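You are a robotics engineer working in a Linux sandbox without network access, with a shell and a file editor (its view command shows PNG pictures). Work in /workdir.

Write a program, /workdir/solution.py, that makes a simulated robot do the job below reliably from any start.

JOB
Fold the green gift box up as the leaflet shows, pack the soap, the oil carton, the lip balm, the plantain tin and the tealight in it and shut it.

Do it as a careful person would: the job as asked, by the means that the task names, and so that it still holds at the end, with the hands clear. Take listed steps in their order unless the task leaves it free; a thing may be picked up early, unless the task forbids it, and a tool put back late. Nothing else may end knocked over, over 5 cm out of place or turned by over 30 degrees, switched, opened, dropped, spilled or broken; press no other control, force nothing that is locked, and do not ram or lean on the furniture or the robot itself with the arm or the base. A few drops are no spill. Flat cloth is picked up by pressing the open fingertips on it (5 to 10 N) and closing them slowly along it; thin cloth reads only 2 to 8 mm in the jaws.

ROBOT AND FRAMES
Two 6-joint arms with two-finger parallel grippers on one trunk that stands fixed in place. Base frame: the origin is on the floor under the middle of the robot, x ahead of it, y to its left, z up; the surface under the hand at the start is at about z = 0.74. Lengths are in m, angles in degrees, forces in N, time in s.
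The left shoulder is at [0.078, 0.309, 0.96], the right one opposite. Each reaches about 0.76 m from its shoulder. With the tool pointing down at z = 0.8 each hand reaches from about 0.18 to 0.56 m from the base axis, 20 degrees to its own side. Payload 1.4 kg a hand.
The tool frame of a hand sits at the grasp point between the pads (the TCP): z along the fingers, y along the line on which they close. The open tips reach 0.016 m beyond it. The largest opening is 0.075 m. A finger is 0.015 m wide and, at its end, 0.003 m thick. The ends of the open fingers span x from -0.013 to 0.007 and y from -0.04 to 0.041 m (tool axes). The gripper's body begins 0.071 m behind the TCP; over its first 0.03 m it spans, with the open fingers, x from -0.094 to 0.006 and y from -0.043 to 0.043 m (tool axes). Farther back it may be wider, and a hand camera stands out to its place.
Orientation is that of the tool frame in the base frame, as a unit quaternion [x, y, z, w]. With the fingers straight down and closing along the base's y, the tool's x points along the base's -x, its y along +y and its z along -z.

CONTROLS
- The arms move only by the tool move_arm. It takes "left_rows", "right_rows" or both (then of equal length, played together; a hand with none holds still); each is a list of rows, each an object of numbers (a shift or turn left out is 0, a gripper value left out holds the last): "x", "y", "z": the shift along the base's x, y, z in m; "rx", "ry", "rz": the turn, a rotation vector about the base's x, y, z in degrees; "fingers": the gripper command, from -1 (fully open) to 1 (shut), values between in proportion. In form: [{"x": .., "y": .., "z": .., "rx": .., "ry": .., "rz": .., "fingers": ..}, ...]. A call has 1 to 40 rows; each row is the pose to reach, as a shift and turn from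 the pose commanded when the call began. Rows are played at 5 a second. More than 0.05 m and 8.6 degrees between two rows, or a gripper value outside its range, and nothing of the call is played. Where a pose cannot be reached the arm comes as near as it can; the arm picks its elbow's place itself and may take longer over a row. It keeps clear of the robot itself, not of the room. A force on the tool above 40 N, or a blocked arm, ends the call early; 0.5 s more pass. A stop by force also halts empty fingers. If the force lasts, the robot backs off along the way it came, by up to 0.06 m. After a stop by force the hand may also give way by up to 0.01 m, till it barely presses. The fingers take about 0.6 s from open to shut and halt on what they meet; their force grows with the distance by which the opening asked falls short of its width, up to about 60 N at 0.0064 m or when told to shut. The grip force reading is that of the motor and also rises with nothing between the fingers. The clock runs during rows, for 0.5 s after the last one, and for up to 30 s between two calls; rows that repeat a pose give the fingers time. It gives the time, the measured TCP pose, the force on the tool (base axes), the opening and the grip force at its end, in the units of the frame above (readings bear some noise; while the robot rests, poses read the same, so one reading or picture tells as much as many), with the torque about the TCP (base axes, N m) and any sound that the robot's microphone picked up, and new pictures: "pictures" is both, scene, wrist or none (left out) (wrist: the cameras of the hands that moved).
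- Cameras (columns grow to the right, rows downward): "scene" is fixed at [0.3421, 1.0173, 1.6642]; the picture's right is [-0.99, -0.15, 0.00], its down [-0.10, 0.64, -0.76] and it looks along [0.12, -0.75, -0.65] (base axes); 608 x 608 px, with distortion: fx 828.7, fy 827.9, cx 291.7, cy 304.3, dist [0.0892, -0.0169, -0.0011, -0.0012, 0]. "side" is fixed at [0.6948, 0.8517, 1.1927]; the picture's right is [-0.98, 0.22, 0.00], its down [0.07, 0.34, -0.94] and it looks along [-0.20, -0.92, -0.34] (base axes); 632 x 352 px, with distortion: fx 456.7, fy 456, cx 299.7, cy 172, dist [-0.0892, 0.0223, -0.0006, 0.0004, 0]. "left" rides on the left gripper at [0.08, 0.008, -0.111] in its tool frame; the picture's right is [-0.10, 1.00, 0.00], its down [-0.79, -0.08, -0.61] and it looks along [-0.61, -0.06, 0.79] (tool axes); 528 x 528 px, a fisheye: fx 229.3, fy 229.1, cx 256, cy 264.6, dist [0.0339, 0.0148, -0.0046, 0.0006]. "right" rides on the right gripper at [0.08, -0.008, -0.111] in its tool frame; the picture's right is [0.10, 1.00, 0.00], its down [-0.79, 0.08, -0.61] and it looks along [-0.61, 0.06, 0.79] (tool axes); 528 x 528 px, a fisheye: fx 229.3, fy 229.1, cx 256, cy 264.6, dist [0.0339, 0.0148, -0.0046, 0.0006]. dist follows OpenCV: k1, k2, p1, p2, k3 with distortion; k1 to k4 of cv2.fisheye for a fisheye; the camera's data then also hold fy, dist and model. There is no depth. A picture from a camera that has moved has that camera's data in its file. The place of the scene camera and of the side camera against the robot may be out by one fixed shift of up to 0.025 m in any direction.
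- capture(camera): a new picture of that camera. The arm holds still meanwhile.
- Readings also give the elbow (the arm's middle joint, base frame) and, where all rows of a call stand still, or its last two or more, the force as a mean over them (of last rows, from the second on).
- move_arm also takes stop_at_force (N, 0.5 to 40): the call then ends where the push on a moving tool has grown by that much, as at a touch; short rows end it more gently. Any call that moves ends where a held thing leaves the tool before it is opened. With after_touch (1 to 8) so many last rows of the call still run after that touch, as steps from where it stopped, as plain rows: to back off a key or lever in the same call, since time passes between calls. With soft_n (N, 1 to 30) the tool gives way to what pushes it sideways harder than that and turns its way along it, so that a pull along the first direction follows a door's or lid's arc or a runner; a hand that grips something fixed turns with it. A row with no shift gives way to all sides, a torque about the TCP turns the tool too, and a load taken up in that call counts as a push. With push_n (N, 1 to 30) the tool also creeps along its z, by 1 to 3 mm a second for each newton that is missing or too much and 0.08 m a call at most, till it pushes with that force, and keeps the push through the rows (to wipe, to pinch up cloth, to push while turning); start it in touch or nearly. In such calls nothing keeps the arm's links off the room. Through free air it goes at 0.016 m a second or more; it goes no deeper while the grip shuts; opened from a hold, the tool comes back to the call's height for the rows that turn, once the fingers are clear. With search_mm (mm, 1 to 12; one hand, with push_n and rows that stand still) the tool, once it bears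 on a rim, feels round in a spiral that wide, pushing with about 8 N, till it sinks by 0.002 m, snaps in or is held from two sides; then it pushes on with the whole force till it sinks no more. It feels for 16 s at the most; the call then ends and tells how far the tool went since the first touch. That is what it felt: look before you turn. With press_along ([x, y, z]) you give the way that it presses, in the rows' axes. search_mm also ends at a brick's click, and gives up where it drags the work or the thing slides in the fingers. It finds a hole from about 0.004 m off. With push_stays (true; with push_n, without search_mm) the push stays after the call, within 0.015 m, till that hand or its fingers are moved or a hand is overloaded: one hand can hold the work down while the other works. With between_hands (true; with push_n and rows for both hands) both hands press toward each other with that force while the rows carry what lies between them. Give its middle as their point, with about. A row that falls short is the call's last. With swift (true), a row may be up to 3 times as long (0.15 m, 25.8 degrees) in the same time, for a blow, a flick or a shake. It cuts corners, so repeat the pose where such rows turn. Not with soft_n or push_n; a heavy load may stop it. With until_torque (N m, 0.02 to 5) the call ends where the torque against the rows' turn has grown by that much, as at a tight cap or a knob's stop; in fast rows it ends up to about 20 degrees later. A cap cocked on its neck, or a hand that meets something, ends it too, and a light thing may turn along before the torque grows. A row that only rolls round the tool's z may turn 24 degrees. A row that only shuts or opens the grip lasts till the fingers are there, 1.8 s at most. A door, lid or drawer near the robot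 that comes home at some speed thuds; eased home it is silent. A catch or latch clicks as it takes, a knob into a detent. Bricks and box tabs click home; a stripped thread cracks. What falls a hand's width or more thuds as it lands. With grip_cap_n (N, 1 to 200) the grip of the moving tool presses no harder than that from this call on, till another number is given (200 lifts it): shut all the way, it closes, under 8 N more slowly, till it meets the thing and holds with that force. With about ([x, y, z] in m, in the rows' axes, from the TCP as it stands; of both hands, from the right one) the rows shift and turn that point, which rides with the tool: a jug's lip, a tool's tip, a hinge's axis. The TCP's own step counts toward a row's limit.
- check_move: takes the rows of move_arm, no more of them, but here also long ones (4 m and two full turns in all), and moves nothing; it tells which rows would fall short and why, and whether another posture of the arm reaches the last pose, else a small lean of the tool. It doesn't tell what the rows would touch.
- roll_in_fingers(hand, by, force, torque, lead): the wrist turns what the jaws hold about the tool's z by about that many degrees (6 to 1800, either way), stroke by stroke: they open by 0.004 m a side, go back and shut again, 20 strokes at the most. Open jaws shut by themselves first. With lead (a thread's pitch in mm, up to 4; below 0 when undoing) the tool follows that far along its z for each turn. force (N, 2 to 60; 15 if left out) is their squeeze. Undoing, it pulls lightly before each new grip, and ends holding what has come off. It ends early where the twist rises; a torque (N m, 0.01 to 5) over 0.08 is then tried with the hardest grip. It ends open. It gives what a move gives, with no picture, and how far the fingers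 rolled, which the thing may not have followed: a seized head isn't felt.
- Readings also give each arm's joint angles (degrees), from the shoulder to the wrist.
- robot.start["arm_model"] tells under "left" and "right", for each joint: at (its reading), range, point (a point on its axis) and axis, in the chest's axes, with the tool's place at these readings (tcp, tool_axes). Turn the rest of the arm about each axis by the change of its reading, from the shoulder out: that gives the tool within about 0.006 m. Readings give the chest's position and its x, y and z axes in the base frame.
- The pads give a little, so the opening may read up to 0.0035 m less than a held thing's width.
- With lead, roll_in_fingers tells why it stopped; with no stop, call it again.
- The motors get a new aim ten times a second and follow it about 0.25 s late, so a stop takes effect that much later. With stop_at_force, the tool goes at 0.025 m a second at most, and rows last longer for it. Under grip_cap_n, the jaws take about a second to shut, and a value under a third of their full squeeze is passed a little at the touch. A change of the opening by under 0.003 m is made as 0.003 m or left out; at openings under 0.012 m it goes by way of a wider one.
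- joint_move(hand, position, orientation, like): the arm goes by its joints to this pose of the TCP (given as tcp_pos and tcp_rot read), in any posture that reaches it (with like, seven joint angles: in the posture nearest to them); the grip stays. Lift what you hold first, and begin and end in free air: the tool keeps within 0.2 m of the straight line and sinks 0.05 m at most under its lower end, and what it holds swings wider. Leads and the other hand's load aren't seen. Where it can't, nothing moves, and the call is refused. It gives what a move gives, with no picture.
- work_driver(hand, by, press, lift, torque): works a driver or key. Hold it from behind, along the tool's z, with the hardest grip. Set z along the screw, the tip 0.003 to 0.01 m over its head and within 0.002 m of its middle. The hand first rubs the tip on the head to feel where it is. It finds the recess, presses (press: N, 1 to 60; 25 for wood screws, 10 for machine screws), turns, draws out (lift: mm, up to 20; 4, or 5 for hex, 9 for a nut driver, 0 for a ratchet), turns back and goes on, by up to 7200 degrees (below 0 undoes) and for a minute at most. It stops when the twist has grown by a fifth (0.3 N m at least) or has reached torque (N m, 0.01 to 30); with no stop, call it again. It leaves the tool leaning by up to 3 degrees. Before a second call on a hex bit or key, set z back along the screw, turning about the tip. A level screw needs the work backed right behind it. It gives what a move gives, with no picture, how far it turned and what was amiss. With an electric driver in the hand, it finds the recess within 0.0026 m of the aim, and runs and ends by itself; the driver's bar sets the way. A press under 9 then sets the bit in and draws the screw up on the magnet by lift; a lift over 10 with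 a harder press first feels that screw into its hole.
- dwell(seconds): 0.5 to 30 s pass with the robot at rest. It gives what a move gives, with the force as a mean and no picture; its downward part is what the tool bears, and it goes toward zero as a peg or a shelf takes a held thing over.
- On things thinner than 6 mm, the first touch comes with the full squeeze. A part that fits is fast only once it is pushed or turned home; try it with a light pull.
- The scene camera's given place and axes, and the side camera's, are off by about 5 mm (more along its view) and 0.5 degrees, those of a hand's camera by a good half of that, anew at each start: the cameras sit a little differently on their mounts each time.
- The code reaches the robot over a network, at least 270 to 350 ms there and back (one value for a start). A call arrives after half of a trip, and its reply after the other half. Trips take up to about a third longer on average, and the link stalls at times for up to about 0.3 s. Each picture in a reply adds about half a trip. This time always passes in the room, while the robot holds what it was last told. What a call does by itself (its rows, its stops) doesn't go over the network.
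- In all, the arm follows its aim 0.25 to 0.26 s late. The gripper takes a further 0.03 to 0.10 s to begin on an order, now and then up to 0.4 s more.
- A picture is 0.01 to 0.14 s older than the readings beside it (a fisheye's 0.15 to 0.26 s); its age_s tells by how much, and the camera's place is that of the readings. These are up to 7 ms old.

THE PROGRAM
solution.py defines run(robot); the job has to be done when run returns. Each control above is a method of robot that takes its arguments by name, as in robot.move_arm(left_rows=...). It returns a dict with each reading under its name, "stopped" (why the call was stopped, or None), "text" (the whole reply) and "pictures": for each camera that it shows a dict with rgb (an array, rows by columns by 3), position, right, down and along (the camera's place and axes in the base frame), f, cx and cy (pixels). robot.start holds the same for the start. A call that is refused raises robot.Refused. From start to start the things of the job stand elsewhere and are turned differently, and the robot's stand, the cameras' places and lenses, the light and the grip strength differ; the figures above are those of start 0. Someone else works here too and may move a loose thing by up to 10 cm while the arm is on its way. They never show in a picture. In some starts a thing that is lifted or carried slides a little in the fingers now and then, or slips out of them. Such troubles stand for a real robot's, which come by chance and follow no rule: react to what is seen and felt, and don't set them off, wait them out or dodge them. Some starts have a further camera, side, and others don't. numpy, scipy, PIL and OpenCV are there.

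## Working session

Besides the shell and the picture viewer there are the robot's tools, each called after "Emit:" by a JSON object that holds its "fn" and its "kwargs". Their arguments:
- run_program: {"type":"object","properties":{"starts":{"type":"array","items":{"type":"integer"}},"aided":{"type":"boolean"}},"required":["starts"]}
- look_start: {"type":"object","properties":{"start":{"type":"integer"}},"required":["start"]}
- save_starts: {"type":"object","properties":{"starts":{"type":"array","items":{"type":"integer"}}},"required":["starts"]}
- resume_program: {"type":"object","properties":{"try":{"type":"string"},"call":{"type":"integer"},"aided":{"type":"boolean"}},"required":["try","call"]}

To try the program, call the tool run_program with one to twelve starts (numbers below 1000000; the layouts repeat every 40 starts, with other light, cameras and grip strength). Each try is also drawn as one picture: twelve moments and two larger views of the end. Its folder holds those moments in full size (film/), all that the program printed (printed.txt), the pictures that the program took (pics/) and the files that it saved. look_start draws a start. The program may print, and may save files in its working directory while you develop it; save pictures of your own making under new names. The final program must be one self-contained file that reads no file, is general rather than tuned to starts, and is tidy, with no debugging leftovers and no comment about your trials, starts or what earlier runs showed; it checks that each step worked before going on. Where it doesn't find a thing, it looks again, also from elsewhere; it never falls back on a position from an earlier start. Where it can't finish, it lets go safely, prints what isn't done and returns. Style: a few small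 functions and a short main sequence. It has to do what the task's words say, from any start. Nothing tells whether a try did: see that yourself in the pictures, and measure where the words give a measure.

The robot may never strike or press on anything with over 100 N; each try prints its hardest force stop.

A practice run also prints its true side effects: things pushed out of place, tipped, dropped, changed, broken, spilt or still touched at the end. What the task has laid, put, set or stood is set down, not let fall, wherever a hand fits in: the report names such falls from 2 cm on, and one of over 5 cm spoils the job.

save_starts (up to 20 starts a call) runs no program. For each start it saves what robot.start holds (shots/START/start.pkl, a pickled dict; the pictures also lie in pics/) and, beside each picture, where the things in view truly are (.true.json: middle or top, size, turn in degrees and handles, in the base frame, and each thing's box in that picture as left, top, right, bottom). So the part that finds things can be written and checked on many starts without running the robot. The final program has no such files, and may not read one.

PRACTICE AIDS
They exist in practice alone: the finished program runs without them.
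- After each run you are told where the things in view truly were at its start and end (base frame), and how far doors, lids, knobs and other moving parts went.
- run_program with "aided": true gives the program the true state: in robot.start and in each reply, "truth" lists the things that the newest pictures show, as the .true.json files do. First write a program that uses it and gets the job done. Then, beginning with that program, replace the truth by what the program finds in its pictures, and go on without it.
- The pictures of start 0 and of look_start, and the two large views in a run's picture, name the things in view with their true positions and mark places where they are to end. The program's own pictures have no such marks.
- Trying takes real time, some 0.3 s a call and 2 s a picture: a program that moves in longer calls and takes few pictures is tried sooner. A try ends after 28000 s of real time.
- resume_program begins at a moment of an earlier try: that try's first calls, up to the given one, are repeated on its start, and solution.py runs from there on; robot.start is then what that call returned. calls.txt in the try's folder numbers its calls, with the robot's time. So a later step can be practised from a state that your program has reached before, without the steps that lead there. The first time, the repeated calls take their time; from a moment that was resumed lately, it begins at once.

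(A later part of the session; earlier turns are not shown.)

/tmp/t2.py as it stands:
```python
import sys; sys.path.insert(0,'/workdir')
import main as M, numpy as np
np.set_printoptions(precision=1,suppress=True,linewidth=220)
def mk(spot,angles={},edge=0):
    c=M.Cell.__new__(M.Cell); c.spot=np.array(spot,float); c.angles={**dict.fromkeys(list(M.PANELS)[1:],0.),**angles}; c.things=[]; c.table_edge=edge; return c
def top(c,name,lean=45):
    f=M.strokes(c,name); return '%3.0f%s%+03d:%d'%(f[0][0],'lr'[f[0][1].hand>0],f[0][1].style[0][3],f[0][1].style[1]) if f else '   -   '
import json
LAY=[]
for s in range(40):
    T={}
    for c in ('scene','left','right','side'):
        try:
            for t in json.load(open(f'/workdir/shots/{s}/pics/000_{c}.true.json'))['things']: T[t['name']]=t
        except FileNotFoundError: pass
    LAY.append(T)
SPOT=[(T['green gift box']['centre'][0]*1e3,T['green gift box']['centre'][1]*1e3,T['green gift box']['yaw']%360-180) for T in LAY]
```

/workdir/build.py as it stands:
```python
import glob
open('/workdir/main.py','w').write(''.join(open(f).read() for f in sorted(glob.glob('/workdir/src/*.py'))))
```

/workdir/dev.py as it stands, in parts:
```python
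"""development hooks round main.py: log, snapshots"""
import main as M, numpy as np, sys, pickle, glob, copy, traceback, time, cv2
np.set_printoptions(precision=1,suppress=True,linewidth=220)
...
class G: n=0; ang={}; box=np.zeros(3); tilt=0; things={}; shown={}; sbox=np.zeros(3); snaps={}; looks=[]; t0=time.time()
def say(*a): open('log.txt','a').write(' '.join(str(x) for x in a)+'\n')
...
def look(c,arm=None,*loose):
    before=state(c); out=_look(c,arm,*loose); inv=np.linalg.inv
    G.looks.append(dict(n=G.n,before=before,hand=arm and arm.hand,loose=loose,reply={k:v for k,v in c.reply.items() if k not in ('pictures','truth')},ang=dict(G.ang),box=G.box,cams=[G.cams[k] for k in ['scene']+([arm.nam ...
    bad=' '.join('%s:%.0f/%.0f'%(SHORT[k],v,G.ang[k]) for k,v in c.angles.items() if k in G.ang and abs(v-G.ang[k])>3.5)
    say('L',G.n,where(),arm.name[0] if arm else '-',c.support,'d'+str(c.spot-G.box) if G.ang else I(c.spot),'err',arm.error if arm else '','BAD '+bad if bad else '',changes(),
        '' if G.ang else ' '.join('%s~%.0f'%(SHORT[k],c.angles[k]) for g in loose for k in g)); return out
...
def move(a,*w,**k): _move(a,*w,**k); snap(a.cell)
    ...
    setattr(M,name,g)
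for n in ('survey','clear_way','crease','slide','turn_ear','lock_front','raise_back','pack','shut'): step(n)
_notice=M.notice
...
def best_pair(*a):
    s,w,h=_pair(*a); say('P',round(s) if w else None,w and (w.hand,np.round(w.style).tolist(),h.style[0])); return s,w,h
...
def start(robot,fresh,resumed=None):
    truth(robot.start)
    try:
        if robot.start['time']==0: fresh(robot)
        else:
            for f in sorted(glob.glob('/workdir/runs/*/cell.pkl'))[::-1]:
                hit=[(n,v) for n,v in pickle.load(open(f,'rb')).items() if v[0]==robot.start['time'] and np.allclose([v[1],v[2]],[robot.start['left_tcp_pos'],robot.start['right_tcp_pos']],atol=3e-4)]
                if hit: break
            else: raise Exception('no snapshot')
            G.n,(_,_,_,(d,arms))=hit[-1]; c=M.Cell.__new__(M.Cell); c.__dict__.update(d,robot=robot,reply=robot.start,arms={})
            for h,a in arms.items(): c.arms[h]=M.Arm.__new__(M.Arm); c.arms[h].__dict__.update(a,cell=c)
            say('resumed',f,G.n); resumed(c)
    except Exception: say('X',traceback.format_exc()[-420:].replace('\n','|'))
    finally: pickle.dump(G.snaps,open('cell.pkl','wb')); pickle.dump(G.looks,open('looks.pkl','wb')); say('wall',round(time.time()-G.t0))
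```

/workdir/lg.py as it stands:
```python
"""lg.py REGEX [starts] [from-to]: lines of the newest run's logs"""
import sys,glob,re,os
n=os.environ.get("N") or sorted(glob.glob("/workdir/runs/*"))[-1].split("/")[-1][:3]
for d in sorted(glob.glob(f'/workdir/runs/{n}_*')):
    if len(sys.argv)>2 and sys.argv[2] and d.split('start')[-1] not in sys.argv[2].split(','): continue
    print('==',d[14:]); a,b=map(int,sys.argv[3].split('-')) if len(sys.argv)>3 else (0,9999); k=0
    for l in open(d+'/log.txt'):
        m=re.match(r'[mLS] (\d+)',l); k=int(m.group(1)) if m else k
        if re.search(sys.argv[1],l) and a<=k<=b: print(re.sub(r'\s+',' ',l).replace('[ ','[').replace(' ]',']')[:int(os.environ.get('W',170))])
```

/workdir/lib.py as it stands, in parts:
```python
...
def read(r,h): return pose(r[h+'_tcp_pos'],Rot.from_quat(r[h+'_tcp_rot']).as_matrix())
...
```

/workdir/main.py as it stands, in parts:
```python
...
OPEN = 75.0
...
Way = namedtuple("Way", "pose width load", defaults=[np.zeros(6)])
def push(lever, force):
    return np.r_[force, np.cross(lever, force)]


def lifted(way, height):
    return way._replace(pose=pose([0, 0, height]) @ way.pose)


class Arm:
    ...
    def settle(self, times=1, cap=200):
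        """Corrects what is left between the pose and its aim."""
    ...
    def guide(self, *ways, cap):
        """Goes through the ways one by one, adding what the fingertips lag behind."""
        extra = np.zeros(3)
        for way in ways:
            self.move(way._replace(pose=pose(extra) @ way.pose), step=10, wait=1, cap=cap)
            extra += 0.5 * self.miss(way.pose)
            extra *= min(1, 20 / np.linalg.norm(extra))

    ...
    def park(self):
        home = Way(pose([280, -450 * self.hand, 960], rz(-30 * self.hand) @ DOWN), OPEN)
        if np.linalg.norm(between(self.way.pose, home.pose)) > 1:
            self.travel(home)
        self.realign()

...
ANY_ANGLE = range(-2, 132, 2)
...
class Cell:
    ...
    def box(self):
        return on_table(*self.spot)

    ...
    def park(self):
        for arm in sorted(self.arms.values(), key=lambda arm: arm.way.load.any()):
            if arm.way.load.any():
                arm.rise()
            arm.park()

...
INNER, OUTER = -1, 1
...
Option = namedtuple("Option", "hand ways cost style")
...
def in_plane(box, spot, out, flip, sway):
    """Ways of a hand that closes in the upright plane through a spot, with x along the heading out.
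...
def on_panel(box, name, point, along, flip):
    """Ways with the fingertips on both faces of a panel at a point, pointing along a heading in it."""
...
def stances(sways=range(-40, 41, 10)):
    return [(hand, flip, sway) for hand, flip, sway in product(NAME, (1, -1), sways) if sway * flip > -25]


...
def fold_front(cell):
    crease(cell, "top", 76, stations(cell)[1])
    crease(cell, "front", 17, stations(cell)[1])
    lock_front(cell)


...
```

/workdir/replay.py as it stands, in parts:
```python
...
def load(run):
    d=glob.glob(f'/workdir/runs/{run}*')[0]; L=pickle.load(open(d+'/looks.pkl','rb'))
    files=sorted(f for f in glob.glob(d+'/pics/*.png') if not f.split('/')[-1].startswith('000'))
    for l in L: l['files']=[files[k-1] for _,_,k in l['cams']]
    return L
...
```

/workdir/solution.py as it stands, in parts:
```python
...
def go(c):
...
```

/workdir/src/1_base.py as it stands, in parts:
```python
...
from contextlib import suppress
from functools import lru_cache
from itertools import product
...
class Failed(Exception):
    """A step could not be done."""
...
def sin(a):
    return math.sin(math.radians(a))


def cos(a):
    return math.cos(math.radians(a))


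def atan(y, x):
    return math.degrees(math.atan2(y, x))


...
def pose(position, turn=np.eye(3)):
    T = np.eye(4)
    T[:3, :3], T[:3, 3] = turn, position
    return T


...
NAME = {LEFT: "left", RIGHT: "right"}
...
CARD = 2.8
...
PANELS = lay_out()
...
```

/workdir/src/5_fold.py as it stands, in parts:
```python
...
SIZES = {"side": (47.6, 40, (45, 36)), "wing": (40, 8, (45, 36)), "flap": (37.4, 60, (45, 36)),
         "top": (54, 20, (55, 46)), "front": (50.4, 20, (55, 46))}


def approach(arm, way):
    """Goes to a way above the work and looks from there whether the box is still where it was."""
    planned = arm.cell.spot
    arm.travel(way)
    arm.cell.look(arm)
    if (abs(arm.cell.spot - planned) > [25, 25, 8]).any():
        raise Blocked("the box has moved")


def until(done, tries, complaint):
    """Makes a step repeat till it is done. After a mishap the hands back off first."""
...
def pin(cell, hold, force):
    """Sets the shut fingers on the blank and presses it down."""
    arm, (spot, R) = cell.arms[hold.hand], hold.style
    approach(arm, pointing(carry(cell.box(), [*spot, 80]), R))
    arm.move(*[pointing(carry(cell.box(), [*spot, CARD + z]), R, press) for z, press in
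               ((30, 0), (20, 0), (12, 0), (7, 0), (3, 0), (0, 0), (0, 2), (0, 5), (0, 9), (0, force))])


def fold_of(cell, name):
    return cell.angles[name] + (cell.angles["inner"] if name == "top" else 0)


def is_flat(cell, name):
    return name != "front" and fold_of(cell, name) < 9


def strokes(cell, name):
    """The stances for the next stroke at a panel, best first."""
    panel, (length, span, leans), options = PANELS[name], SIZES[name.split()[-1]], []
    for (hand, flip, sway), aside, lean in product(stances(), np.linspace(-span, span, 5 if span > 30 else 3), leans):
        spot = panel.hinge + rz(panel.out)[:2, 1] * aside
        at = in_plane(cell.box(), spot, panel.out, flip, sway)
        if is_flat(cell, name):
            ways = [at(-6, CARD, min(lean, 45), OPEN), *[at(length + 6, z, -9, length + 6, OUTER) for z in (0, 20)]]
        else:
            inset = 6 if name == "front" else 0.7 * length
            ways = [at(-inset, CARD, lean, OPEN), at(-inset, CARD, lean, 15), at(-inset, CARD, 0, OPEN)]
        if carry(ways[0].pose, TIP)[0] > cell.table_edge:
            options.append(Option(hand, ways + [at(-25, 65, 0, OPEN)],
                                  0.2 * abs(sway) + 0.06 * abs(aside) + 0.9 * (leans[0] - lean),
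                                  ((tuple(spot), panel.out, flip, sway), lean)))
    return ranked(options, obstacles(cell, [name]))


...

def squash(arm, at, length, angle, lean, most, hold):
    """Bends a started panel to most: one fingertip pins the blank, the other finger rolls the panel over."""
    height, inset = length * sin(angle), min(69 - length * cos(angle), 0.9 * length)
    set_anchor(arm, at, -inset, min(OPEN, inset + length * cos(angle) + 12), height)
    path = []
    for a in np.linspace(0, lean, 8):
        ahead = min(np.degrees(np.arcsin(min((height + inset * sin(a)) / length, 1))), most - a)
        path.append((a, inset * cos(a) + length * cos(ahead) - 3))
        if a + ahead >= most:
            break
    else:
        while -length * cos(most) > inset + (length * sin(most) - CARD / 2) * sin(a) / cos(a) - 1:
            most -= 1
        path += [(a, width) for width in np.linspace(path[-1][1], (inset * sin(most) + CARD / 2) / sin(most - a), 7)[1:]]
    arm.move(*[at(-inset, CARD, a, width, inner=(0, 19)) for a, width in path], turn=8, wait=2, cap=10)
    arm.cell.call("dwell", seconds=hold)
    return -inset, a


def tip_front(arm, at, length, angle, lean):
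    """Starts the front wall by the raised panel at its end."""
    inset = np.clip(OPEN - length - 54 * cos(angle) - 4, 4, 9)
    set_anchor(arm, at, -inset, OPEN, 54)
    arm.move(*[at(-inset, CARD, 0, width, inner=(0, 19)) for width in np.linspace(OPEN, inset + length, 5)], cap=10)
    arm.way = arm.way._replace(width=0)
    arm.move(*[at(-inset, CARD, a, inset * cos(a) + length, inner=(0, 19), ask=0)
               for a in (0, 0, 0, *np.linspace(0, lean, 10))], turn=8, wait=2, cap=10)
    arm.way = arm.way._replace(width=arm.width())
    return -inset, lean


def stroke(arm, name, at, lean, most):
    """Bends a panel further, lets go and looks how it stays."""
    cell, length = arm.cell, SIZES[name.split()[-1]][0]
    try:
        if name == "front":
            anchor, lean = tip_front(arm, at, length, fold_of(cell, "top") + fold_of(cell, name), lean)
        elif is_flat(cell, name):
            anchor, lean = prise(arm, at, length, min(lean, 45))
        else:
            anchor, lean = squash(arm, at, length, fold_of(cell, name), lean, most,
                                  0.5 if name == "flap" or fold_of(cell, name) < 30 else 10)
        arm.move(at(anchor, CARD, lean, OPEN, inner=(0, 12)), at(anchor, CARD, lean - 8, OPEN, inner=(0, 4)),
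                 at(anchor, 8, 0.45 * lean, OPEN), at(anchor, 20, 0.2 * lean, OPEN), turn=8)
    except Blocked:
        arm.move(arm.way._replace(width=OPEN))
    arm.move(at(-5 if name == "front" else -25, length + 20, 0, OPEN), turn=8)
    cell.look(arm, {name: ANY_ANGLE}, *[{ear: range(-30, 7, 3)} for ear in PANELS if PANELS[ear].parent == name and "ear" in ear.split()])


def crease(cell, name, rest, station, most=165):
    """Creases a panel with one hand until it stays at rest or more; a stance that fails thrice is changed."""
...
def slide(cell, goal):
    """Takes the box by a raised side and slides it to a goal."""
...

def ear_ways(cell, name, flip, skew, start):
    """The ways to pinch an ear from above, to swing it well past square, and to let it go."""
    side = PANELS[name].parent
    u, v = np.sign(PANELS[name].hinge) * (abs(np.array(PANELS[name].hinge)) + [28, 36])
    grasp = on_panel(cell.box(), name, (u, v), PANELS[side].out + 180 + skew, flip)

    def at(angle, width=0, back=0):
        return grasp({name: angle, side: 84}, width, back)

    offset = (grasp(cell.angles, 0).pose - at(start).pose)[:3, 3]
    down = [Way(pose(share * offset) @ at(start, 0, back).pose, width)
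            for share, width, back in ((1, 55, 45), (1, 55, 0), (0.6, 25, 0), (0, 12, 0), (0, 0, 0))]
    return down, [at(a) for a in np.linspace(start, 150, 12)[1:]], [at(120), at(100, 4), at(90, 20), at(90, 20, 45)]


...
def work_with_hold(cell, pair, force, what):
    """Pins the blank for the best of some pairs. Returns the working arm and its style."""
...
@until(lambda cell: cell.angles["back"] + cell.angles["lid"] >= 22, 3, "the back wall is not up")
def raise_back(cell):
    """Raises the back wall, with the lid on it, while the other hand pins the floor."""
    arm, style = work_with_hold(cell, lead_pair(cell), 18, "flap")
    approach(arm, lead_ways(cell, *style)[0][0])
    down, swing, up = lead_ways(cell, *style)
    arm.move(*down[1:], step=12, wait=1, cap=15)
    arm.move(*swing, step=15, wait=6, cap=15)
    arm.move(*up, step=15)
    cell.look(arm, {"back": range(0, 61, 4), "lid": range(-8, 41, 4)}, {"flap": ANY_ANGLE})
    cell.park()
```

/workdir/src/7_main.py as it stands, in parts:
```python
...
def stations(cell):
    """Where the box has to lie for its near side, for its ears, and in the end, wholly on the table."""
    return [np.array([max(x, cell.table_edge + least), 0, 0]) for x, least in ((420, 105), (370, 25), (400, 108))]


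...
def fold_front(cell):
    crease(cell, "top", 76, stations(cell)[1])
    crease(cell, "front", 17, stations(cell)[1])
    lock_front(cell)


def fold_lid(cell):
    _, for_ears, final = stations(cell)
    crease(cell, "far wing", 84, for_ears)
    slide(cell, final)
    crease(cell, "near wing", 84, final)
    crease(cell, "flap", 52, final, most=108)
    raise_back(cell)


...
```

Emit:
{"fn": "resume_program", "kwargs": {"try": "074_start34", "call": 139, "aided": true}}

```text
start 34: the program crashed; ended at 450 s after 20 calls; force stops 0; side effects: none; picture: runs/075_start34/film.png
truly, at the start (base frame, m): green gift box middle [0.405, 0.019, 0.741], turned 167.0 degrees; soap middle [0.338, 0.381, 0.75], turned -9.0 degrees; green gift box inside top [0.405, 0.017, 0.743], turned 167.0 degrees; oil carton middle [0.383, -0.374, 0.751], turned -83.0 degrees; lip balm middle [0.336, -0.292, 0.751], turned 177.0 degrees; plantain tin middle [0.372, 0.285, 0.749], turned -25.0 degrees; tealight middle [0.435, 0.294, 0.748], turned -90.0 degrees; green gift box right back ear middle [0.262, -0.04, 0.741], turned to 0.0 degrees (shut 90.0, open 0.0); green gift box right lid wing middle [0.251, -0.13, 0.741], turned to 0.0 degrees (shut 90.0, open 0.0); green gift box right front ear middle [0.304, 0.138, 0.741], turned to -0.0 degrees (shut 90.0, open 0.0); green gift box back wall middle [0.384, -0.07, 0.741], turned to -0.0 degrees (shut 90.0, open 0.0); green gift box right side middle [0.282, 0.048, 0.741], turned to 0.0 degrees (shut 90.0, open 0.0); green gift box lid middle [0.364, -0.154, 0.741], turned to 0.0 degrees (shut 90.0, open 0.0); green gift box wall top middle [0.433, 0.134, 0.741], turned to -0.0 degrees (shut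 90.0, open 0.0); green gift box front wall middle [0.426, 0.107, 0.741], turned to -0.0 degrees (shut 90.0, open 0.0); green gift box inner wall middle [0.439, 0.161, 0.741], turned to 0.0 degrees (shut 90.0, open 0.0)
truly, at the end (base frame, m): green gift box middle [0.375, -0.006, 0.741], turned 179.0 degrees; soap middle [0.338, 0.381, 0.75], turned -9.0 degrees; green gift box inside top [0.375, -0.008, 0.743], turned 179.0 degrees; oil carton middle [0.383, -0.374, 0.751], turned -83.0 degrees; lip balm middle [0.293, -0.359, 0.751], turned 178.0 degrees; plantain tin middle [0.372, 0.285, 0.749], turned -25.0 degrees; tealight middle [0.435, 0.294, 0.748], turned -90.0 degrees; green gift box left side middle [0.475, -0.007, 0.766], turned to 93.0 degrees (shut 90.0, open 0.0); green gift box left front ear middle [0.494, 0.078, 0.767], turned to -38.2 degrees (shut 90.0, open 0.0); green gift box left back ear middle [0.491, -0.093, 0.767], turned to -38.2 degrees (shut 90.0, open 0.0); green gift box front wall middle [0.376, 0.085, 0.742], turned to 0.0 degrees (shut 90.0, open 0.0); green gift box wall top middle [0.376, 0.113, 0.742], turned to -0.0 degrees (shut 90.0, open 0.0); green gift box inner wall middle [0.377, 0.14, 0.742], turned to -0.0 degrees (shut 90.0, open 0.0); green gift box back wall middle [0.373, -0.097, 0.741], turned to 0.0 degrees (shut 90.0, open 0.0); green gift box left lid wing middle [0.487, -0.188, 0.742], turned to 0.1 degrees (shut 90.0, open 0.0); green gift box right side middle [0.269, -0.005, 0.766], turned to 81.3 degrees (shut 90.0, open 0.0)
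truly, parts that move: green gift box right back ear turns from 90 (shut) to 0 (open) degrees: 0 at the start, -7.5 to 0.1 on the way, -0.1 at the end; green gift box right lid wing turns from 90 (shut) to 0 (open) degrees: 0 at the start, 0 to 0.1 on the way, 0.1 at the end; green gift box right front ear turns from 90 (shut) to 0 (open) degrees: -0 at the start, -7.6 to -0 on the way, -0.1 at the end; green gift box back wall turns from 90 (shut) to 0 (open) degrees: -0 at the start, -0.1 to 0.3 on the way, 0 at the end; green gift box right side turns from 90 (shut) to 0 (open) degrees: 0 at the start, 0 to 138.2 on the way, 81.3 at the end; green gift box lid turns from 90 (shut) to 0 (open) degrees: 0 at the start, -0.2 to 0.1 on the way, 0 at the end; green gift box wall top turns from 90 (shut) to 0 (open) degrees: -0 at the start, -0.1 to -0 on the way, -0 at the end; green gift box front wall turns from 90 (shut) to 0 (open) degrees: -0 at the start, -0 to 0.9 on the way, 0 at the end
Traceback (most recent call last):
  File "solution.py", line 20, in run
    def run(robot): dev.start(robot,M.run,go)
                    ~~~~~~~~~^^^^^^^^^^^^^^^^
  File "/workdir/dev.py", line 96, in start
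    finally: pickle.dump(G.snaps,open('cell.pkl','wb')); pickle.dump(G.looks,open('looks.pkl','wb')); say('wall',round(time.time()-G.t0))
             ~~~~~~~~~~~^^^^^^^^^^^^^^^^^^^^^^^^^^^^^^^
AttributeError: Can't get local object 'go.<locals>.longer'
```

```bash
cd /workdir; W=170 python3 lg.py .
```

```text
== 075_start34
resumed /workdir/runs/074_start34/cell.pkl 139 
m 140 t294 longer<move l (115 24 68) e(-1 -4 2) w75 g0 box(369 -4 0) fs=84 ns=81 
L 143 approach<go l [142, 103] d[1.4 -1.3 -0.3] err [0. 0.3 -0.1 -0.4 0.7 0.3] 
m 144 t299 longer<move l (82 24 4) e(6 -4 7) w58 g0 
m 145 t300 longer<settle l (89 18 12) e(-1 2 -1) w58 g0 
m 146 t303 longer<move l (85 20 0) e(3 -0 3) w58 g0 
m 147 t307 longer<move l (62 20 8) e(2 -0 -1) w22 g6 fs=145 ffe=-25 fbe=-25 
hold 0 158.3 
hold 1 158.2 
hold 2 158.2 
m 151 t403 longer<move l (103 20 28) e(-7 0 -2) w75 g0 box(375 -6 -1) fs=93 ffe=-38 fbe=-38 
m 152 t404 longer<move l (119 19 70) e(-5 1 -2) w75 g0 
L 155 stroke<go l [135, 130] d[0.9 -2.2 0.2] err [-0. 0.5 -0. -0.6 0.5 0.3] BAD nfe:4/-0 fs:86/93 ffe:-31/-38 fbe:-33/-38 
K far side l lean45 sway10 86->86 
after 93.0 
after 93.0 
```

```bash
cd /workdir; cp -r src /tmp/src_074; python3 - <<'E'
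import re
p='src/5_fold.py'; s=open(p).read()
s=s.replace('''         "top": (54, 20, (55, 46)), "front": (50.4, 20, (55, 46))}''','''         "top": (54, 20, (55, 46))}''')
s=s.replace('''    return name != "front" and fold_of(cell, name) < 9''','''    return fold_of(cell, name) < 9''')
s=s.replace('''            inset = 6 if name == "front" else 0.7 * length
            ways = [at(-inset, CARD, lean, OPEN), at(-inset, CARD, lean, 15), at(-inset, CARD, 0, OPEN)]''','''            ways = [at(-0.7 * length, CARD, a, width) for a, width in ((lean, OPEN), (lean, 15), (0, OPEN))]''')
a=s.index('def tip_front'); b=s.index('def stroke(')
s=s[:a]+s[b:]
s=s.replace('''        if name == "front":
            anchor, lean = tip_front(arm, at, length, fold_of(cell, "top") + fold_of(cell, name), lean)
        elif is_flat(cell, name):''','''        if is_flat(cell, name):''')
s=s.replace('''            anchor, lean = squash(arm, at, length, fold_of(cell, name), lean, most,
                                  0.5 if name == "flap" or fold_of(cell, name) < 30 else 10)''','''            anchor, lean = squash(arm, at, length, fold_of(cell, name), lean, most)''')
s=s.replace('def squash(arm, at, length, angle, lean, most, hold):','def squash(arm, at, length, angle, lean, most):')
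s=s.replace('''    height, inset = length * sin(angle), min(69 - length * cos(angle), 0.9 * length)
''','''    height, inset = length * sin(angle), min(69 - length * cos(angle), 0.9 * length)
    hold = 10 if most > 155 and angle > 30 else 0.5
''')
s=s.replace('at(-5 if name == "front" else -25, length + 20, 0, OPEN)','at(-25, length + 20, 0, OPEN)')
a=s.index('def ear_ways')
s=s[:a]+'''def work_with_hold(cell, options, spots, force, what):
    """Pins the blank at one of some spots for the best option that allows it. Returns the working arm and its style."""
    cell.park()
    _, work, hold = best_pair(cell, options, spots)
    if not work:
        raise Failed(f"the {what} is out of reach")
    pin(cell, hold, force)
    return cell.arms[work.hand], work.style


def swing_options(ways, styles):
    return [Option(hand, [*down[:2], *swing[::-3], up[-1]], cost, style)
            for cost, style in styles for down, swing, up in [ways(*style)] for hand in NAME]


def swing_panel(cell, ways, styles, spots, force, what):
    """Pinches a panel and swings it while the other hand pins the blank. Returns the arm and whether it held on."""
    arm, style = work_with_hold(cell, swing_options(ways, styles), spots, force, what)
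    approach(arm, ways(*style)[0][0])
    down, swing, up = ways(*style)
    arm.move(*down[1:], step=12, wait=1, cap=15)
    arm.move(*swing, step=15, turn=8, wait=8, cap=15)
    held = arm.width() > 1.2
    arm.move(*up, step=12, turn=8, cap=15)
    return arm, held


def ear_ways(cell, name, flip, skew, start):
    """The ways to pinch an ear from above, to swing it well past square, and to let it go."""
    side = PANELS[name].parent
    u, v = np.sign(PANELS[name].hinge) * (abs(np.array(PANELS[name].hinge)) + [28, 36])
    grasp = on_panel(cell.box(), name, (u, v), PANELS[side].out + 180 + skew, flip)

    def at(angle, width=0, back=0):
        return grasp({name: angle, side: 84}, width, back)

    offset = (grasp(cell.angles, 0).pose - at(start).pose)[:3, 3]
    down = [Way(pose(share * offset) @ at(start, 0, back).pose, width)
            for share, width, back in ((1, 55, 45), (1, 55, 0), (0.6, 25, 0), (0, 12, 0), (0, 0, 0))]
    return down, [at(a) for a in np.linspace(start, 150, 12)[1:]], [at(120), at(100, 4), at(90, 20), at(90, 20, 45)]


@until(lambda cell, name, station: cell.angles[name] >= 68, 4, "the {} is not turned in")
def turn_ear(cell, name, station):
    slide(cell, station)
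    styles = [(0.2 * abs(skew) + 0.3 * turned, (flip, skew, cell.angles[name] + turned))
              for flip, skew, turned in product((1, -1), range(-20, 21, 10), (0, 10, 20, 30))]
    spots = list(product((-50, 0, 50), (-140, -180) if "front" in name else (105, 140)))
    arm, held = swing_panel(cell, partial(ear_ways, cell, name), styles, spots, 14, name)
    cell.look(arm, {name: range(74, 91, 2) if held else ANY_ANGLE})
    cell.park()


def front_ways(cell, flip, sway, most):
    """The ways to pinch the inner wall, to lead the front wall up by it, and to let it go."""
    grasp = on_panel(cell.box(), "inner", (0, 148), -90 + sway, flip)

    def at(angle, opened=0, force=0, width=0, away=0):
        way = grasp({**cell.angles, "front": angle, "top": cell.angles["top"] - opened}, width, away)
        return way._replace(load=push(way.pose[:3, :3] @ [0, 0, 42],
                                      cell.box()[:3, :3] @ [0, -force * sin(angle), force * cos(angle)]))

    start, rest = cell.angles["front"], 0.6 * (most - 14)
    return ([at(start, 0, 0, width, away) for width, away in ((40, 45), (40, 0), (12, 0), (0, 0))],
            [at(start + k * (most - start), 35 * k * k, 2 + 5 * k) for k in np.linspace(0, 1, 9)[1:]],
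            [at(most - 15, 20, 4), at(rest, 5), at(rest, 5, 0, 30), at(rest, 5, 0, 30, 45)])


@until(lambda cell, station: cell.angles["front"] >= 27, 3, "the front wall is not up")
def raise_front(cell, station):
    slide(cell, station)
    styles = [(0.3 * abs(sway) + 0.4 * (85 - most), (flip, sway, most))
              for flip, sway, most in product((1, -1), range(-20, 21, 10), (85, 75))]
    arm, _ = swing_panel(cell, partial(front_ways, cell), styles, FLOOR_SPOTS, 18, "inner wall")
    cell.look(arm, {"front": range(0, 61, 5), "top": range(35, 81, 5)})
    cell.park()


def roll_ways(cell, u, flip, sway):
    """Ways that push the front wall up from outside, and ways that roll the inner wall over it."""
    at = in_plane(cell.box(), (u, 0), 90, flip, sway)

    def raising(angle, force=0, out=0, width=74):
        v = 66.5 + 36 * cos(angle) + CARD / 2 * sin(angle) + out
        z = CARD / 2 * (1 - cos(angle)) + 36 * sin(angle)
        return at(v, z, -54, width, OUTER, outer=(-force * sin(angle), -0.5 * force * cos(angle)))

    def rolling(angle, inward=0, down=0, squeeze=0):
        top, height = np.interp(angle, [0, 105, 180], [0, 98, 98]), np.interp(angle, [100, 135, 165], [36, 24, 14])
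        v = 66.5 - 6.9 * sin(top) - 37 * sin(angle) + CARD / 2 * cos(angle) - 67.9
        z = 50.4 + 6.9 * cos(top) + 37 * cos(angle) + CARD / 2 * sin(angle) - height
        return at(67.9, height, -atan(z, -v), np.hypot(v, z) - squeeze, OUTER, outer=(-inward, down))

    return at, raising, rolling


def roll_options(cell):
    return [Option(hand, [raising(35, out=20), raising(90), rolling(95), rolling(150)],
                   0.4 * abs(sway) + 0.1 * abs(u), (u, flip, sway))
            for (hand, flip, sway), u in product(stances(range(-20, 21, 10)), (-20, 0, 20))
            for _, raising, rolling in [roll_ways(cell, u, flip, sway)]]


@until(lambda cell, station: cell.angles["inner"] > 70, 4, "the front wall is not locked")
def lock_front(cell, station):
    """Rolls the front wall over the ears and squeezes it till its tabs click into the floor."""
    arm, style = work_with_hold(cell, roll_options(cell), FLOOR_SPOTS, 18, "front wall")
    start, cell.heard = cell.angles["front"], ""
    approach(arm, lifted(roll_ways(cell, *style)[1](start, out=60), 30))
    at, raising, rolling = roll_ways(cell, *style)
    arm.move(raising(start, out=55), raising(start, out=16), step=10)
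    arm.settle()
    with suppress(Blocked):
        arm.guide(*[raising(angle, force) for angle, force in ((45, 1), (56, 3), (66, 4), (75, 5), (83, 6)) if angle > start],
                  raising(88, 6), raising(90, 6, width=55), rolling(62, 6), rolling(78, 6, 1), rolling(92, 5, 3),
                  rolling(104, 3, 5), rolling(116, 2, 6, 1), rolling(128, 3, 6, 1), rolling(140, 4, 6, 1),
                  rolling(150, 4, 5, 1), rolling(160, 3, 4, 1), cap=30)
        arm.move(at(68, 14, 0, 20, OUTER, outer=(0, 3), ask=0), wait=4, cap=45)
        arm.move(*[at(68, 14, -a, width, OUTER, outer=(0, 3), ask=0) for a, width in ((5, 20), (10, 19), (5, 12), (0, 10))],
                 turn=3, wait=3, cap=45)
    arm.move(at(78, 14, 0, 30, OUTER), wait=2)
    arm.move(at(78, 30, 0, 60, OUTER), at(78, 85, -20, 74, OUTER), step=15)
    if "click" in cell.heard:
        cell.angles.update(front=90, top=85, inner=95)
        cell.look(arm)
    else:
        cell.look(arm, {"front": range(35, 95, 6), "top": (65, 85), "inner": range(0, 70, 11)})
    cell.park()


def back_ways(cell, flip, sway, most):
    """The ways to pinch the flap, to raise the lid and the back wall by it, and to let it go."""
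    grasp = on_panel(cell.box(), "flap", (0, -263), 90 + sway, flip)

    def at(back, width=0, away=0):
        return grasp({**cell.angles, "back": back, "lid": back / 8}, width, away)

    rest = 0.6 * (most - 14)
    return ([at(0, 30, 45), at(0, 30), at(0, 12), at(0)], [at(a) for a in np.linspace(0, most, 9)[1:]],
            [*map(at, np.linspace(most, rest, 4)[1:]), at(rest, 25), at(rest, 25, 45)])


@until(lambda cell, station: cell.angles["back"] + cell.angles["lid"] >= 22, 3, "the back wall is not up")
def raise_back(cell, station):
    slide(cell, station)
    styles = [(0.3 * abs(sway) + 0.4 * (88 - most), (flip, sway, most))
              for flip, sway, most in product((1, -1), range(-20, 21, 10), (88, 72, 56))]
    arm, _ = swing_panel(cell, partial(back_ways, cell), styles, list(product((-40, 0, 40), (-10, 10))), 18, "flap")
    cell.look(arm, {"back": range(0, 61, 4), "lid": range(-8, 41, 4)}, {"flap": ANY_ANGLE})
    cell.park()


'''
s=s.replace('''def approach(arm''','''FLOOR_SPOTS = list(product((-50, 0, 50), (-30,)))


def approach(arm''',1)
open(p,'w').write(s)
p='src/7_main.py'; s=open(p).read()
s=s.replace('''    crease(cell, "top", 76, stations(cell)[1])
    crease(cell, "front", 17, stations(cell)[1])
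    lock_front(cell)''','''    station = stations(cell)[1]
    crease(cell, "top", 58, station, most=122)
    raise_front(cell, station)
    lock_front(cell, station)''').replace('raise_back(cell)','raise_back(cell, final)').replace('crease(cell, "flap", 52, final, most=108)','crease(cell, "flap", 35, final, most=100)')
open(p,'w').write(s)
E
head -20 src/1_base.py; sed -i 's/from functools import lru_cache/from functools import lru_cache, partial/' src/1_base.py; python3 build.py
sed -i "s/'lock_front','raise_back'/'raise_front','lock_front','raise_back'/" dev.py
cat > /tmp/q2.py <<'E'
exec(open('/tmp/t2.py').read())
from itertools import product
from functools import partial
import time
A={'near side':82,'far side':82,**{f'{a} {b} ear':82 for a in('near','far') for b in('front','back')},'top':64}
def show(r): s,w,h=r; return (round(s),w.hand,w.style,h.style[0],np.round(h.style[1][:,2],2).tolist()) if w else None
for x in (370,385):
  for v in (-40,-30,-20):
    c=mk((x,0,0),A); t=time.time()
    st=[(0.3*abs(sw)+0.4*(85-m),(f,sw,m)) for f,sw,m in product((1,-1),range(-20,21,10),(85,75))]
    print(x,v,'front',show(M.best_pair(c,M.swing_options(partial(M.front_ways,c),st),[(u,v) for u in (-50,0,50)])),round(time.time()-t,1))
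    c.angles['front']=40
    print(x,v,'roll',show(M.best_pair(c,M.roll_options(c),[(u,v) for u in (-50,0,50)])))
A.update(front=90,top=86,inner=93,**{'near wing':86,'far wing':86})
for x,fl in product((400,430),(35,50,65)):
    c=mk((x,0,0),{**A,'flap':fl})
    st=[(0.3*abs(sw)+0.4*(88-m),(f,sw,m)) for f,sw,m in product((1,-1),range(-20,21,10),(88,72,56))]
    print(x,fl,show(M.best_pair(c,M.swing_options(partial(M.back_ways,c),st),list(product((-40,0,40),(-10,10))))))
E
python3 /tmp/q2.py
```

```text
"""Folds the green gift box, packs five things in it and shuts it.

Lengths are in mm, angles in degrees, forces in N. The box's frame has its origin under the middle
of its floor, u along the front wall and v toward it. A panel's angle is 0 where it lies flat.
"""
import math
import re
from collections import namedtuple
from contextlib import suppress
from functools import lru_cache
from itertools import product

import cv2
import numpy as np
from scipy.ndimage import map_coordinates
from scipy.spatial.transform import Rotation

TABLE = 740.0


370 -40 front (22, -1, (1, 0, 75), (0, -40), [0.38, 0.32, -0.87]) 0.1
370 -40 roll (22, -1, (0, -1, 0), (0, -40), [0.51, 0.43, -0.74])
370 -30 front (16, -1, (1, 0, 75), (0, -30), [0.38, 0.33, -0.87]) 0.1
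370 -30 roll (16, -1, (0, -1, 0), (0, -30), [0.5, 0.44, -0.74])
370 -20 front (9, -1, (1, 0, 75), (-50, -20), [0.46, 0.49, -0.74]) 0.1
370 -20 roll (10, -1, (20, -1, 0), (0, -20), [0.5, 0.45, -0.74])
385 -40 front (22, -1, (1, 0, 75), (0, -40), [0.39, 0.31, -0.87]) 0.1
385 -40 roll (21, -1, (0, -1, 0), (0, -40), [0.52, 0.42, -0.74])
385 -30 front (16, -1, (1, 0, 75), (0, -30), [0.38, 0.32, -0.87]) 0.1
385 -30 roll (15, -1, (0, -1, 0), (0, -30), [0.51, 0.43, -0.74])
385 -20 front (9, -1, (1, 0, 75), (0, -20), [0.38, 0.33, -0.87]) 0.1
385 -20 roll (9, -1, (0, -1, 0), (-50, -20), [0.49, 0.09, -0.87])
400 35 (5, 1, (-1, 0, 56), (-40, -10), [0.18, -0.19, -0.97])
400 50 (7, 1, (-1, -20, 56), (40, -10), [0.52, -0.42, -0.74])
400 65 (-1, 1, (-1, -20, 56), (0, -10), [0.49, -0.45, -0.74])
430 35 (0, 1, (-1, -10, 56), (-40, 10), [0.19, -0.17, -0.97])
430 50 (7, 1, (-1, -20, 56), (40, -10), [0.53, -0.4, -0.74])
430 65 (-4, 1, (-1, -20, 56), (0, -10), [0.51, -0.43, -0.74])
```

```bash
cd /workdir; cat > solution.py <<'E'
import sys; sys.path.insert(0,'/workdir')
import dev, main as M, numpy as np
def go(c): M.fold_front(c)
def run(robot): dev.start(robot,M.run,go)
E
```

```text
(no output)
```

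Emit:
{"fn": "resume_program", "kwargs": {"try": "074_start24", "call": 254, "aided": true}}

```text
start 24: the program ran to its end; ended at 596 s after 0 calls; force stops 0; side effects: none; picture: runs/076_start24/film.png
truly, at the start (base frame, m): green gift box middle [0.398, -0.106, 0.741], turned 156.0 degrees; soap middle [0.339, 0.307, 0.75], turned -7.0 degrees; green gift box inside top [0.397, -0.107, 0.743], turned 156.0 degrees; oil carton middle [0.38, -0.518, 0.751], turned 153.0 degrees; lip balm middle [0.389, -0.411, 0.751], turned -65.0 degrees; plantain tin middle [0.345, 0.199, 0.749], turned 168.0 degrees; tealight middle [0.458, 0.235, 0.748], turned -103.0 degrees; green gift box lid middle [0.325, -0.267, 0.741], turned to -0.0 degrees (shut 90.0, open 0.0); green gift box back wall middle [0.361, -0.189, 0.741], turned to -0.0 degrees (shut 90.0, open 0.0); green gift box left lid wing middle [0.429, -0.317, 0.741], turned to 0.0 degrees (shut 90.0, open 0.0); green gift box lid flap middle [0.292, -0.342, 0.741], turned to 0.0 degrees (shut 90.0, open 0.0); green gift box right front ear middle [0.321, 0.03, 0.741], turned to -0.0 degrees (shut 90.0, open 0.0); green gift box left back ear middle [0.476, -0.24, 0.741], turned to 0.0 degrees (shut 90.0, open 0.0); green gift box right lid wing middle [0.219, -0.222, 0.741], turned to 0.0 degrees (shut 90.0, open 0.0); green gift box right back ear middle [0.246, -0.137, 0.741], turned to 0.0 degrees (shut 90.0, open 0.0); green gift box right side middle [0.283, -0.054, 0.741], turned to 0.0 degrees (shut 90.0, open 0.0)
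truly, at the end (base frame, m): green gift box middle [0.374, -0.004, 0.742], turned 179.0 degrees; soap middle [0.339, 0.307, 0.75], turned -7.0 degrees; green gift box inside top [0.374, -0.005, 0.743], turned 179.0 degrees; oil carton middle [0.38, -0.518, 0.751], turned 153.0 degrees; lip balm middle [0.389, -0.411, 0.751], turned -65.0 degrees; plantain tin middle [0.276, 0.23, 0.749], turned 170.0 degrees; tealight middle [0.458, 0.235, 0.748], turned -103.0 degrees; desk fan middle [0.39, 0.725, 1.099], turned -176.0 degrees; green gift box lid flap middle [0.371, -0.262, 0.742], turned to 0.1 degrees (shut 90.0, open 0.0); green gift box right lid wing middle [0.257, -0.182, 0.742], turned to 0.6 degrees (shut 90.0, open 0.0); green gift box lid middle [0.372, -0.181, 0.741], turned to 0.0 degrees (shut 90.0, open 0.0); green gift box inner wall middle [0.376, 0.143, 0.742], turned to 0.6 degrees (shut 90.0, open 0.0); green gift box left lid wing middle [0.487, -0.185, 0.742], turned to 0.2 degrees (shut 90.0, open 0.0); green gift box wall top middle [0.376, 0.115, 0.742], turned to -0.1 degrees (shut 90.0, open 0.0); green gift box right back ear middle [0.296, -0.07, 0.769], turned to 82.0 degrees (shut 90.0, open 0.0); green gift box back wall middle [0.373, -0.095, 0.742], turned to 0.2 degrees (shut 90.0, open 0.0)
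truly, parts that move: green gift box lid turns from 90 (shut) to 0 (open) degrees: -0 at the start, -0.1 to 0.8 on the way, 0 at the end; green gift box back wall turns from 90 (shut) to 0 (open) degrees: -0 at the start, -1.1 to 0.3 on the way, 0.2 at the end; green gift box left lid wing turns from 90 (shut) to 0 (open) degrees: 0 at the start, 0 to 0.2 on the way, 0.2 at the end; green gift box lid flap turns from 90 (shut) to 0 (open) degrees: 0 at the start, 0 to 0.1 on the way, 0.1 at the end; green gift box right front ear turns from 90 (shut) to 0 (open) degrees: -0 at the start, -13.7 to 150.3 on the way, 82.5 at the end; green gift box left back ear turns from 90 (shut) to 0 (open) degrees: 0 at the start, -10.4 to 149.1 on the way, 81.7 at the end; green gift box right lid wing turns from 90 (shut) to 0 (open) degrees: 0 at the start, 0 to 0.7 on the way, 0.6 at the end; green gift box right back ear turns from 90 (shut) to 0 (open) degrees: 0 at the start, -13.7 to 149.2 on the way, 82 at the end
```

```bash
cd /workdir; W=170 python3 lg.py '^[SKPXBw]|front|guide|swing_p' | tail -90
```

```text
== 076_start24
X Traceback (most recent call last):| File "/workdir/dev.py", line 89, in start| hit=[(n,v) for n,v in pickle.load(open(f,'rb')).items() if v[0]==robot.start['time'] and 
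wall 800 
```

```bash
cd /workdir; rm runs/075_start34/cell.pkl; tail -c 500 runs/076_start24/log.txt
```

```text
X Traceback (most recent call last):|  File "/workdir/dev.py", line 89, in start|    hit=[(n,v) for n,v in pickle.load(open(f,'rb')).items() if v[0]==robot.start['time'] and np.allclose([v[1],v[2]],[robot.start['left_tcp_pos'],robot.start['right_tcp_pos']],atol=3e-4)]|                          ~~~~~~~~~~~^^^^^^^^^^^^^^|EOFError: Ran out of input|
wall 800
```

Emit:
{"fn": "resume_program", "kwargs": {"try": "074_start24", "call": 254, "aided": true}}

```text
start 24: the program ran to its end; ended at 596 s after 0 calls; force stops 0; side effects: none; picture: runs/077_start24/film.png
truly, at the start (base frame, m): green gift box middle [0.398, -0.106, 0.741], turned 156.0 degrees; soap middle [0.339, 0.307, 0.75], turned -7.0 degrees; green gift box inside top [0.397, -0.107, 0.743], turned 156.0 degrees; oil carton middle [0.38, -0.518, 0.751], turned 153.0 degrees; lip balm middle [0.389, -0.411, 0.751], turned -65.0 degrees; plantain tin middle [0.345, 0.199, 0.749], turned 168.0 degrees; tealight middle [0.458, 0.235, 0.748], turned -103.0 degrees; green gift box lid middle [0.325, -0.267, 0.741], turned to -0.0 degrees (shut 90.0, open 0.0); green gift box back wall middle [0.361, -0.189, 0.741], turned to -0.0 degrees (shut 90.0, open 0.0); green gift box left lid wing middle [0.429, -0.317, 0.741], turned to 0.0 degrees (shut 90.0, open 0.0); green gift box lid flap middle [0.292, -0.342, 0.741], turned to 0.0 degrees (shut 90.0, open 0.0); green gift box right front ear middle [0.321, 0.03, 0.741], turned to -0.0 degrees (shut 90.0, open 0.0); green gift box left back ear middle [0.476, -0.24, 0.741], turned to 0.0 degrees (shut 90.0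, open 0.0); green gift box right lid wing middle [0.219, -0.222, 0.741], turned to 0.0 degrees (shut 90.0, open 0.0); green gift box right back ear middle [0.246, -0.137, 0.741], turned to 0.0 degrees (shut 90.0, open 0.0); green gift box right side middle [0.283, -0.054, 0.741], turned to 0.0 degrees (shut 90.0, open 0.0)
truly, at the end (base frame, m): green gift box middle [0.374, -0.004, 0.742], turned 179.0 degrees; soap middle [0.339, 0.307, 0.75], turned -7.0 degrees; green gift box inside top [0.374, -0.005, 0.743], turned 179.0 degrees; oil carton middle [0.38, -0.518, 0.751], turned 153.0 degrees; lip balm middle [0.389, -0.411, 0.751], turned -65.0 degrees; plantain tin middle [0.276, 0.23, 0.749], turned 170.0 degrees; tealight middle [0.458, 0.235, 0.748], turned -103.0 degrees; lavender oil bottle middle [0.13, 0.66, 0.94], turned -140.0 degrees; desk fan middle [0.39, 0.725, 1.099], turned -176.0 degrees; green gift box lid flap middle [0.371, -0.262, 0.742], turned to 0.1 degrees (shut 90.0, open 0.0); eucalyptus oil bottle middle [0.13, 0.73, 0.94], turned 180.0 degrees; green gift box right lid wing middle [0.257, -0.182, 0.742], turned to 0.6 degrees (shut 90.0, open 0.0); desk fan speed dial middle [0.385, 0.795, 0.947], turned to 0.0 degrees (shut 0.0, open 120.0); green gift box lid middle [0.372, -0.181, 0.741], turned to 0.0 degrees (shut 90.0, open 0.0); green gift box inner wall middle [0.376, 0.143, 0.742], turned to 0.6 degrees (shut 90.0, open 0.0); desk fan vanes middle [0.387, 0.767, 1.165], turned to 0.0 degrees (shut 0.0, open 180.0)
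truly, parts that move: green gift box lid turns from 90 (shut) to 0 (open) degrees: -0 at the start, -0 to -0 on the way, 0 at the end; green gift box back wall turns from 90 (shut) to 0 (open) degrees: -0 at the start, -0 to -0 on the way, -0 at the end; green gift box left lid wing turns from 90 (shut) to 0 (open) degrees: 0 at the start, 0 to 0 on the way, 0 at the end; green gift box lid flap turns from 90 (shut) to 0 (open) degrees: 0 at the start, 0 to 0.1 on the way, 0.1 at the end; green gift box right front ear turns from 90 (shut) to 0 (open) degrees: -0 at the start, -0 to -0 on the way, -0 at the end; green gift box left back ear turns from 90 (shut) to 0 (open) degrees: 0 at the start, 0 to 0 on the way, 0 at the end; green gift box right lid wing turns from 90 (shut) to 0 (open) degrees: 0 at the start, 0 to 0.6 on the way, 0.6 at the end; green gift box right back ear turns from 90 (shut) to 0 (open) degrees: 0 at the start, 0 to 0 on the way, 0 at the end
```

```bash
cd /workdir; W=170 python3 lg.py '^[SKPXBw]|front|guide|swing_p' | tail -90
```

```text
== 077_start24
X Traceback (most recent call last):| File "/workdir/dev.py", line 91, in start| else: raise Exception('no snapshot')| ^^^^^^^^^^^^^^^^^^^^^^^^^^^^^^|Exception: no snapsh
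wall 1 
```

```bash
cd /workdir; sed -n 252,256p runs/074_start24/calls.txt; python3 - <<'E'
import pickle,sys
sys.path.insert(0,'/workdir')
import main
d=pickle.load(open('runs/074_start24/cell.pkl','rb')); print([(k,v[:3]) for k,v in d.items() if 251<k<257])
E
cat runs/077_start24/printed.txt | head; cat runs/077_start24/calls.txt | tail -3
```

```text
252 590.8 s move_arm
253 594.9 s move_arm
254 596.2 s dwell
255 600.3 s move_arm
256 601.7 s dwell
[(252, (590.8, [0.4238, 0.1312, 0.8187], [0.279, -0.4497, 0.964])), (253, (594.9, [0.2777, 0.4506, 0.961], [0.2794, -0.45, 0.9643])), (254, (596.2, [0.2774, 0.4504, 0.9613], [0.2795, -0.4501, 0.9644])), (255, (600.3, [0.3483, 0.1225, 0.8229], [0.2797, -0.4504, 0.9652]))]
252 590.8 s move_arm
253 594.9 s move_arm
254 596.2 s dwell
```

```bash
cd /workdir; python3 - <<'E'
s=open('dev.py').read()
a=s.index("            for f in sorted(glob.glob('/workdir/runs/*/cell.pkl'))[::-1]:"); b=s.index("            G.n,(_,_,_,(d,arms))=hit[-1]")
s=s[:a]+'''            hit=[]
            for f in sorted(glob.glob('/workdir/runs/*/cell.pkl'))[::-1]:
                if os.path.getsize(f)<100: continue
                hit+=[(abs(v[0]-robot.start['time'])+200*np.abs(np.subtract([v[1],v[2]],[robot.start['left_tcp_pos'],robot.start['right_tcp_pos']])).max(),f,n,v) for n,v in pickle.load(open(f,'rb')).items()]
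                if hit and min(h[0] for h in hit)<.03: break
            off,f,n,v=min(hit,key=lambda h:h[0]); hit=[(n,v)]; say('match',off,robot.start['time'],robot.start['left_tcp_pos'],robot.start['right_tcp_pos']); assert off<1
'''+s[b:]
s=s.replace('import main as M,','import os, main as M,')
open('dev.py','w').write(s)
E
```

```text
(no output)
```

Emit:
{"fn": "resume_program", "kwargs": {"try": "074_start24", "call": 254, "aided": true}}

```text
start 24: the program ran to its end; ended at 1184 s after 288 calls; force stops 0; side effects: none; picture: runs/078_start24/film.png
truly, at the start (base frame, m): green gift box middle [0.398, -0.106, 0.741], turned 156.0 degrees; soap middle [0.339, 0.307, 0.75], turned -7.0 degrees; green gift box inside top [0.397, -0.107, 0.743], turned 156.0 degrees; oil carton middle [0.38, -0.518, 0.751], turned 153.0 degrees; lip balm middle [0.389, -0.411, 0.751], turned -65.0 degrees; plantain tin middle [0.345, 0.199, 0.749], turned 168.0 degrees; tealight middle [0.458, 0.235, 0.748], turned -103.0 degrees; green gift box lid middle [0.325, -0.267, 0.741], turned to -0.0 degrees (shut 90.0, open 0.0); green gift box back wall middle [0.361, -0.189, 0.741], turned to -0.0 degrees (shut 90.0, open 0.0); green gift box left lid wing middle [0.429, -0.317, 0.741], turned to 0.0 degrees (shut 90.0, open 0.0); green gift box lid flap middle [0.292, -0.342, 0.741], turned to 0.0 degrees (shut 90.0, open 0.0); green gift box right front ear middle [0.321, 0.03, 0.741], turned to -0.0 degrees (shut 90.0, open 0.0); green gift box left back ear middle [0.476, -0.24, 0.741], turned to 0.0 degrees (shut 90.0, open 0.0); green gift box right lid wing middle [0.219, -0.222, 0.741], turned to 0.0 degrees (shut 90.0, open 0.0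); green gift box right back ear middle [0.246, -0.137, 0.741], turned to 0.0 degrees (shut 90.0, open 0.0); green gift box right side middle [0.283, -0.054, 0.741], turned to 0.0 degrees (shut 90.0, open 0.0)
truly, at the end (base frame, m): green gift box middle [0.389, 0.031, 0.742], turned -177.0 degrees; soap middle [0.339, 0.307, 0.75], turned -7.0 degrees; green gift box inside top [0.389, 0.03, 0.743], turned -177.0 degrees; oil carton middle [0.38, -0.518, 0.751], turned 153.0 degrees; lip balm middle [0.389, -0.411, 0.751], turned -65.0 degrees; plantain tin middle [0.276, 0.23, 0.749], turned 170.0 degrees; tealight middle [0.458, 0.235, 0.748], turned -103.0 degrees; green gift box lid flap middle [0.402, -0.227, 0.742], turned to 0.1 degrees (shut 90.0, open 0.0); green gift box right lid wing middle [0.283, -0.154, 0.742], turned to 0.4 degrees (shut 90.0, open 0.0); green gift box wall top middle [0.384, 0.128, 0.784], turned to 32.7 degrees (shut 90.0, open 0.0); green gift box inner wall middle [0.385, 0.106, 0.796], turned to 72.8 degrees (shut 90.0, open 0.0); green gift box lid middle [0.398, -0.146, 0.742], turned to -0.0 degrees (shut 90.0, open 0.0); green gift box right front ear middle [0.31, 0.094, 0.769], turned to 82.7 degrees (shut 90.0, open 0.0); green gift box front wall middle [0.385, 0.113, 0.761], turned to 52.2 degrees (shut 90.0, open 0.0); green gift box left front ear middle [0.461, 0.102, 0.769], turned to 81.8 degrees (shut 90.0, open 0.0); green gift box left lid wing middle [0.513, -0.143, 0.742], turned to 0.1 degrees (shut 90.0, open 0.0)
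truly, parts that move: green gift box lid turns from 90 (shut) to 0 (open) degrees: -0 at the start, -0.1 to 0.2 on the way, -0 at the end; green gift box back wall turns from 90 (shut) to 0 (open) degrees: -0 at the start, -0.4 to 0.2 on the way, 0 at the end; green gift box left lid wing turns from 90 (shut) to 0 (open) degrees: 0 at the start, 0 to 0.2 on the way, 0.1 at the end; green gift box lid flap turns from 90 (shut) to 0 (open) degrees: 0 at the start, 0 to 0.1 on the way, 0.1 at the end; green gift box right front ear turns from 90 (shut) to 0 (open) degrees: -0 at the start, -0 to 103.5 on the way, 82.7 at the end; green gift box left back ear turns from 90 (shut) to 0 (open) degrees: 0 at the start, 0 to 81.7 on the way, 80.7 at the end; green gift box right lid wing turns from 90 (shut) to 0 (open) degrees: 0 at the start, 0 to 0.6 on the way, 0.4 at the end; green gift box right back ear turns from 90 (shut) to 0 (open) degrees: 0 at the start, 0 to 84.3 on the way, 81.2 at the end
```

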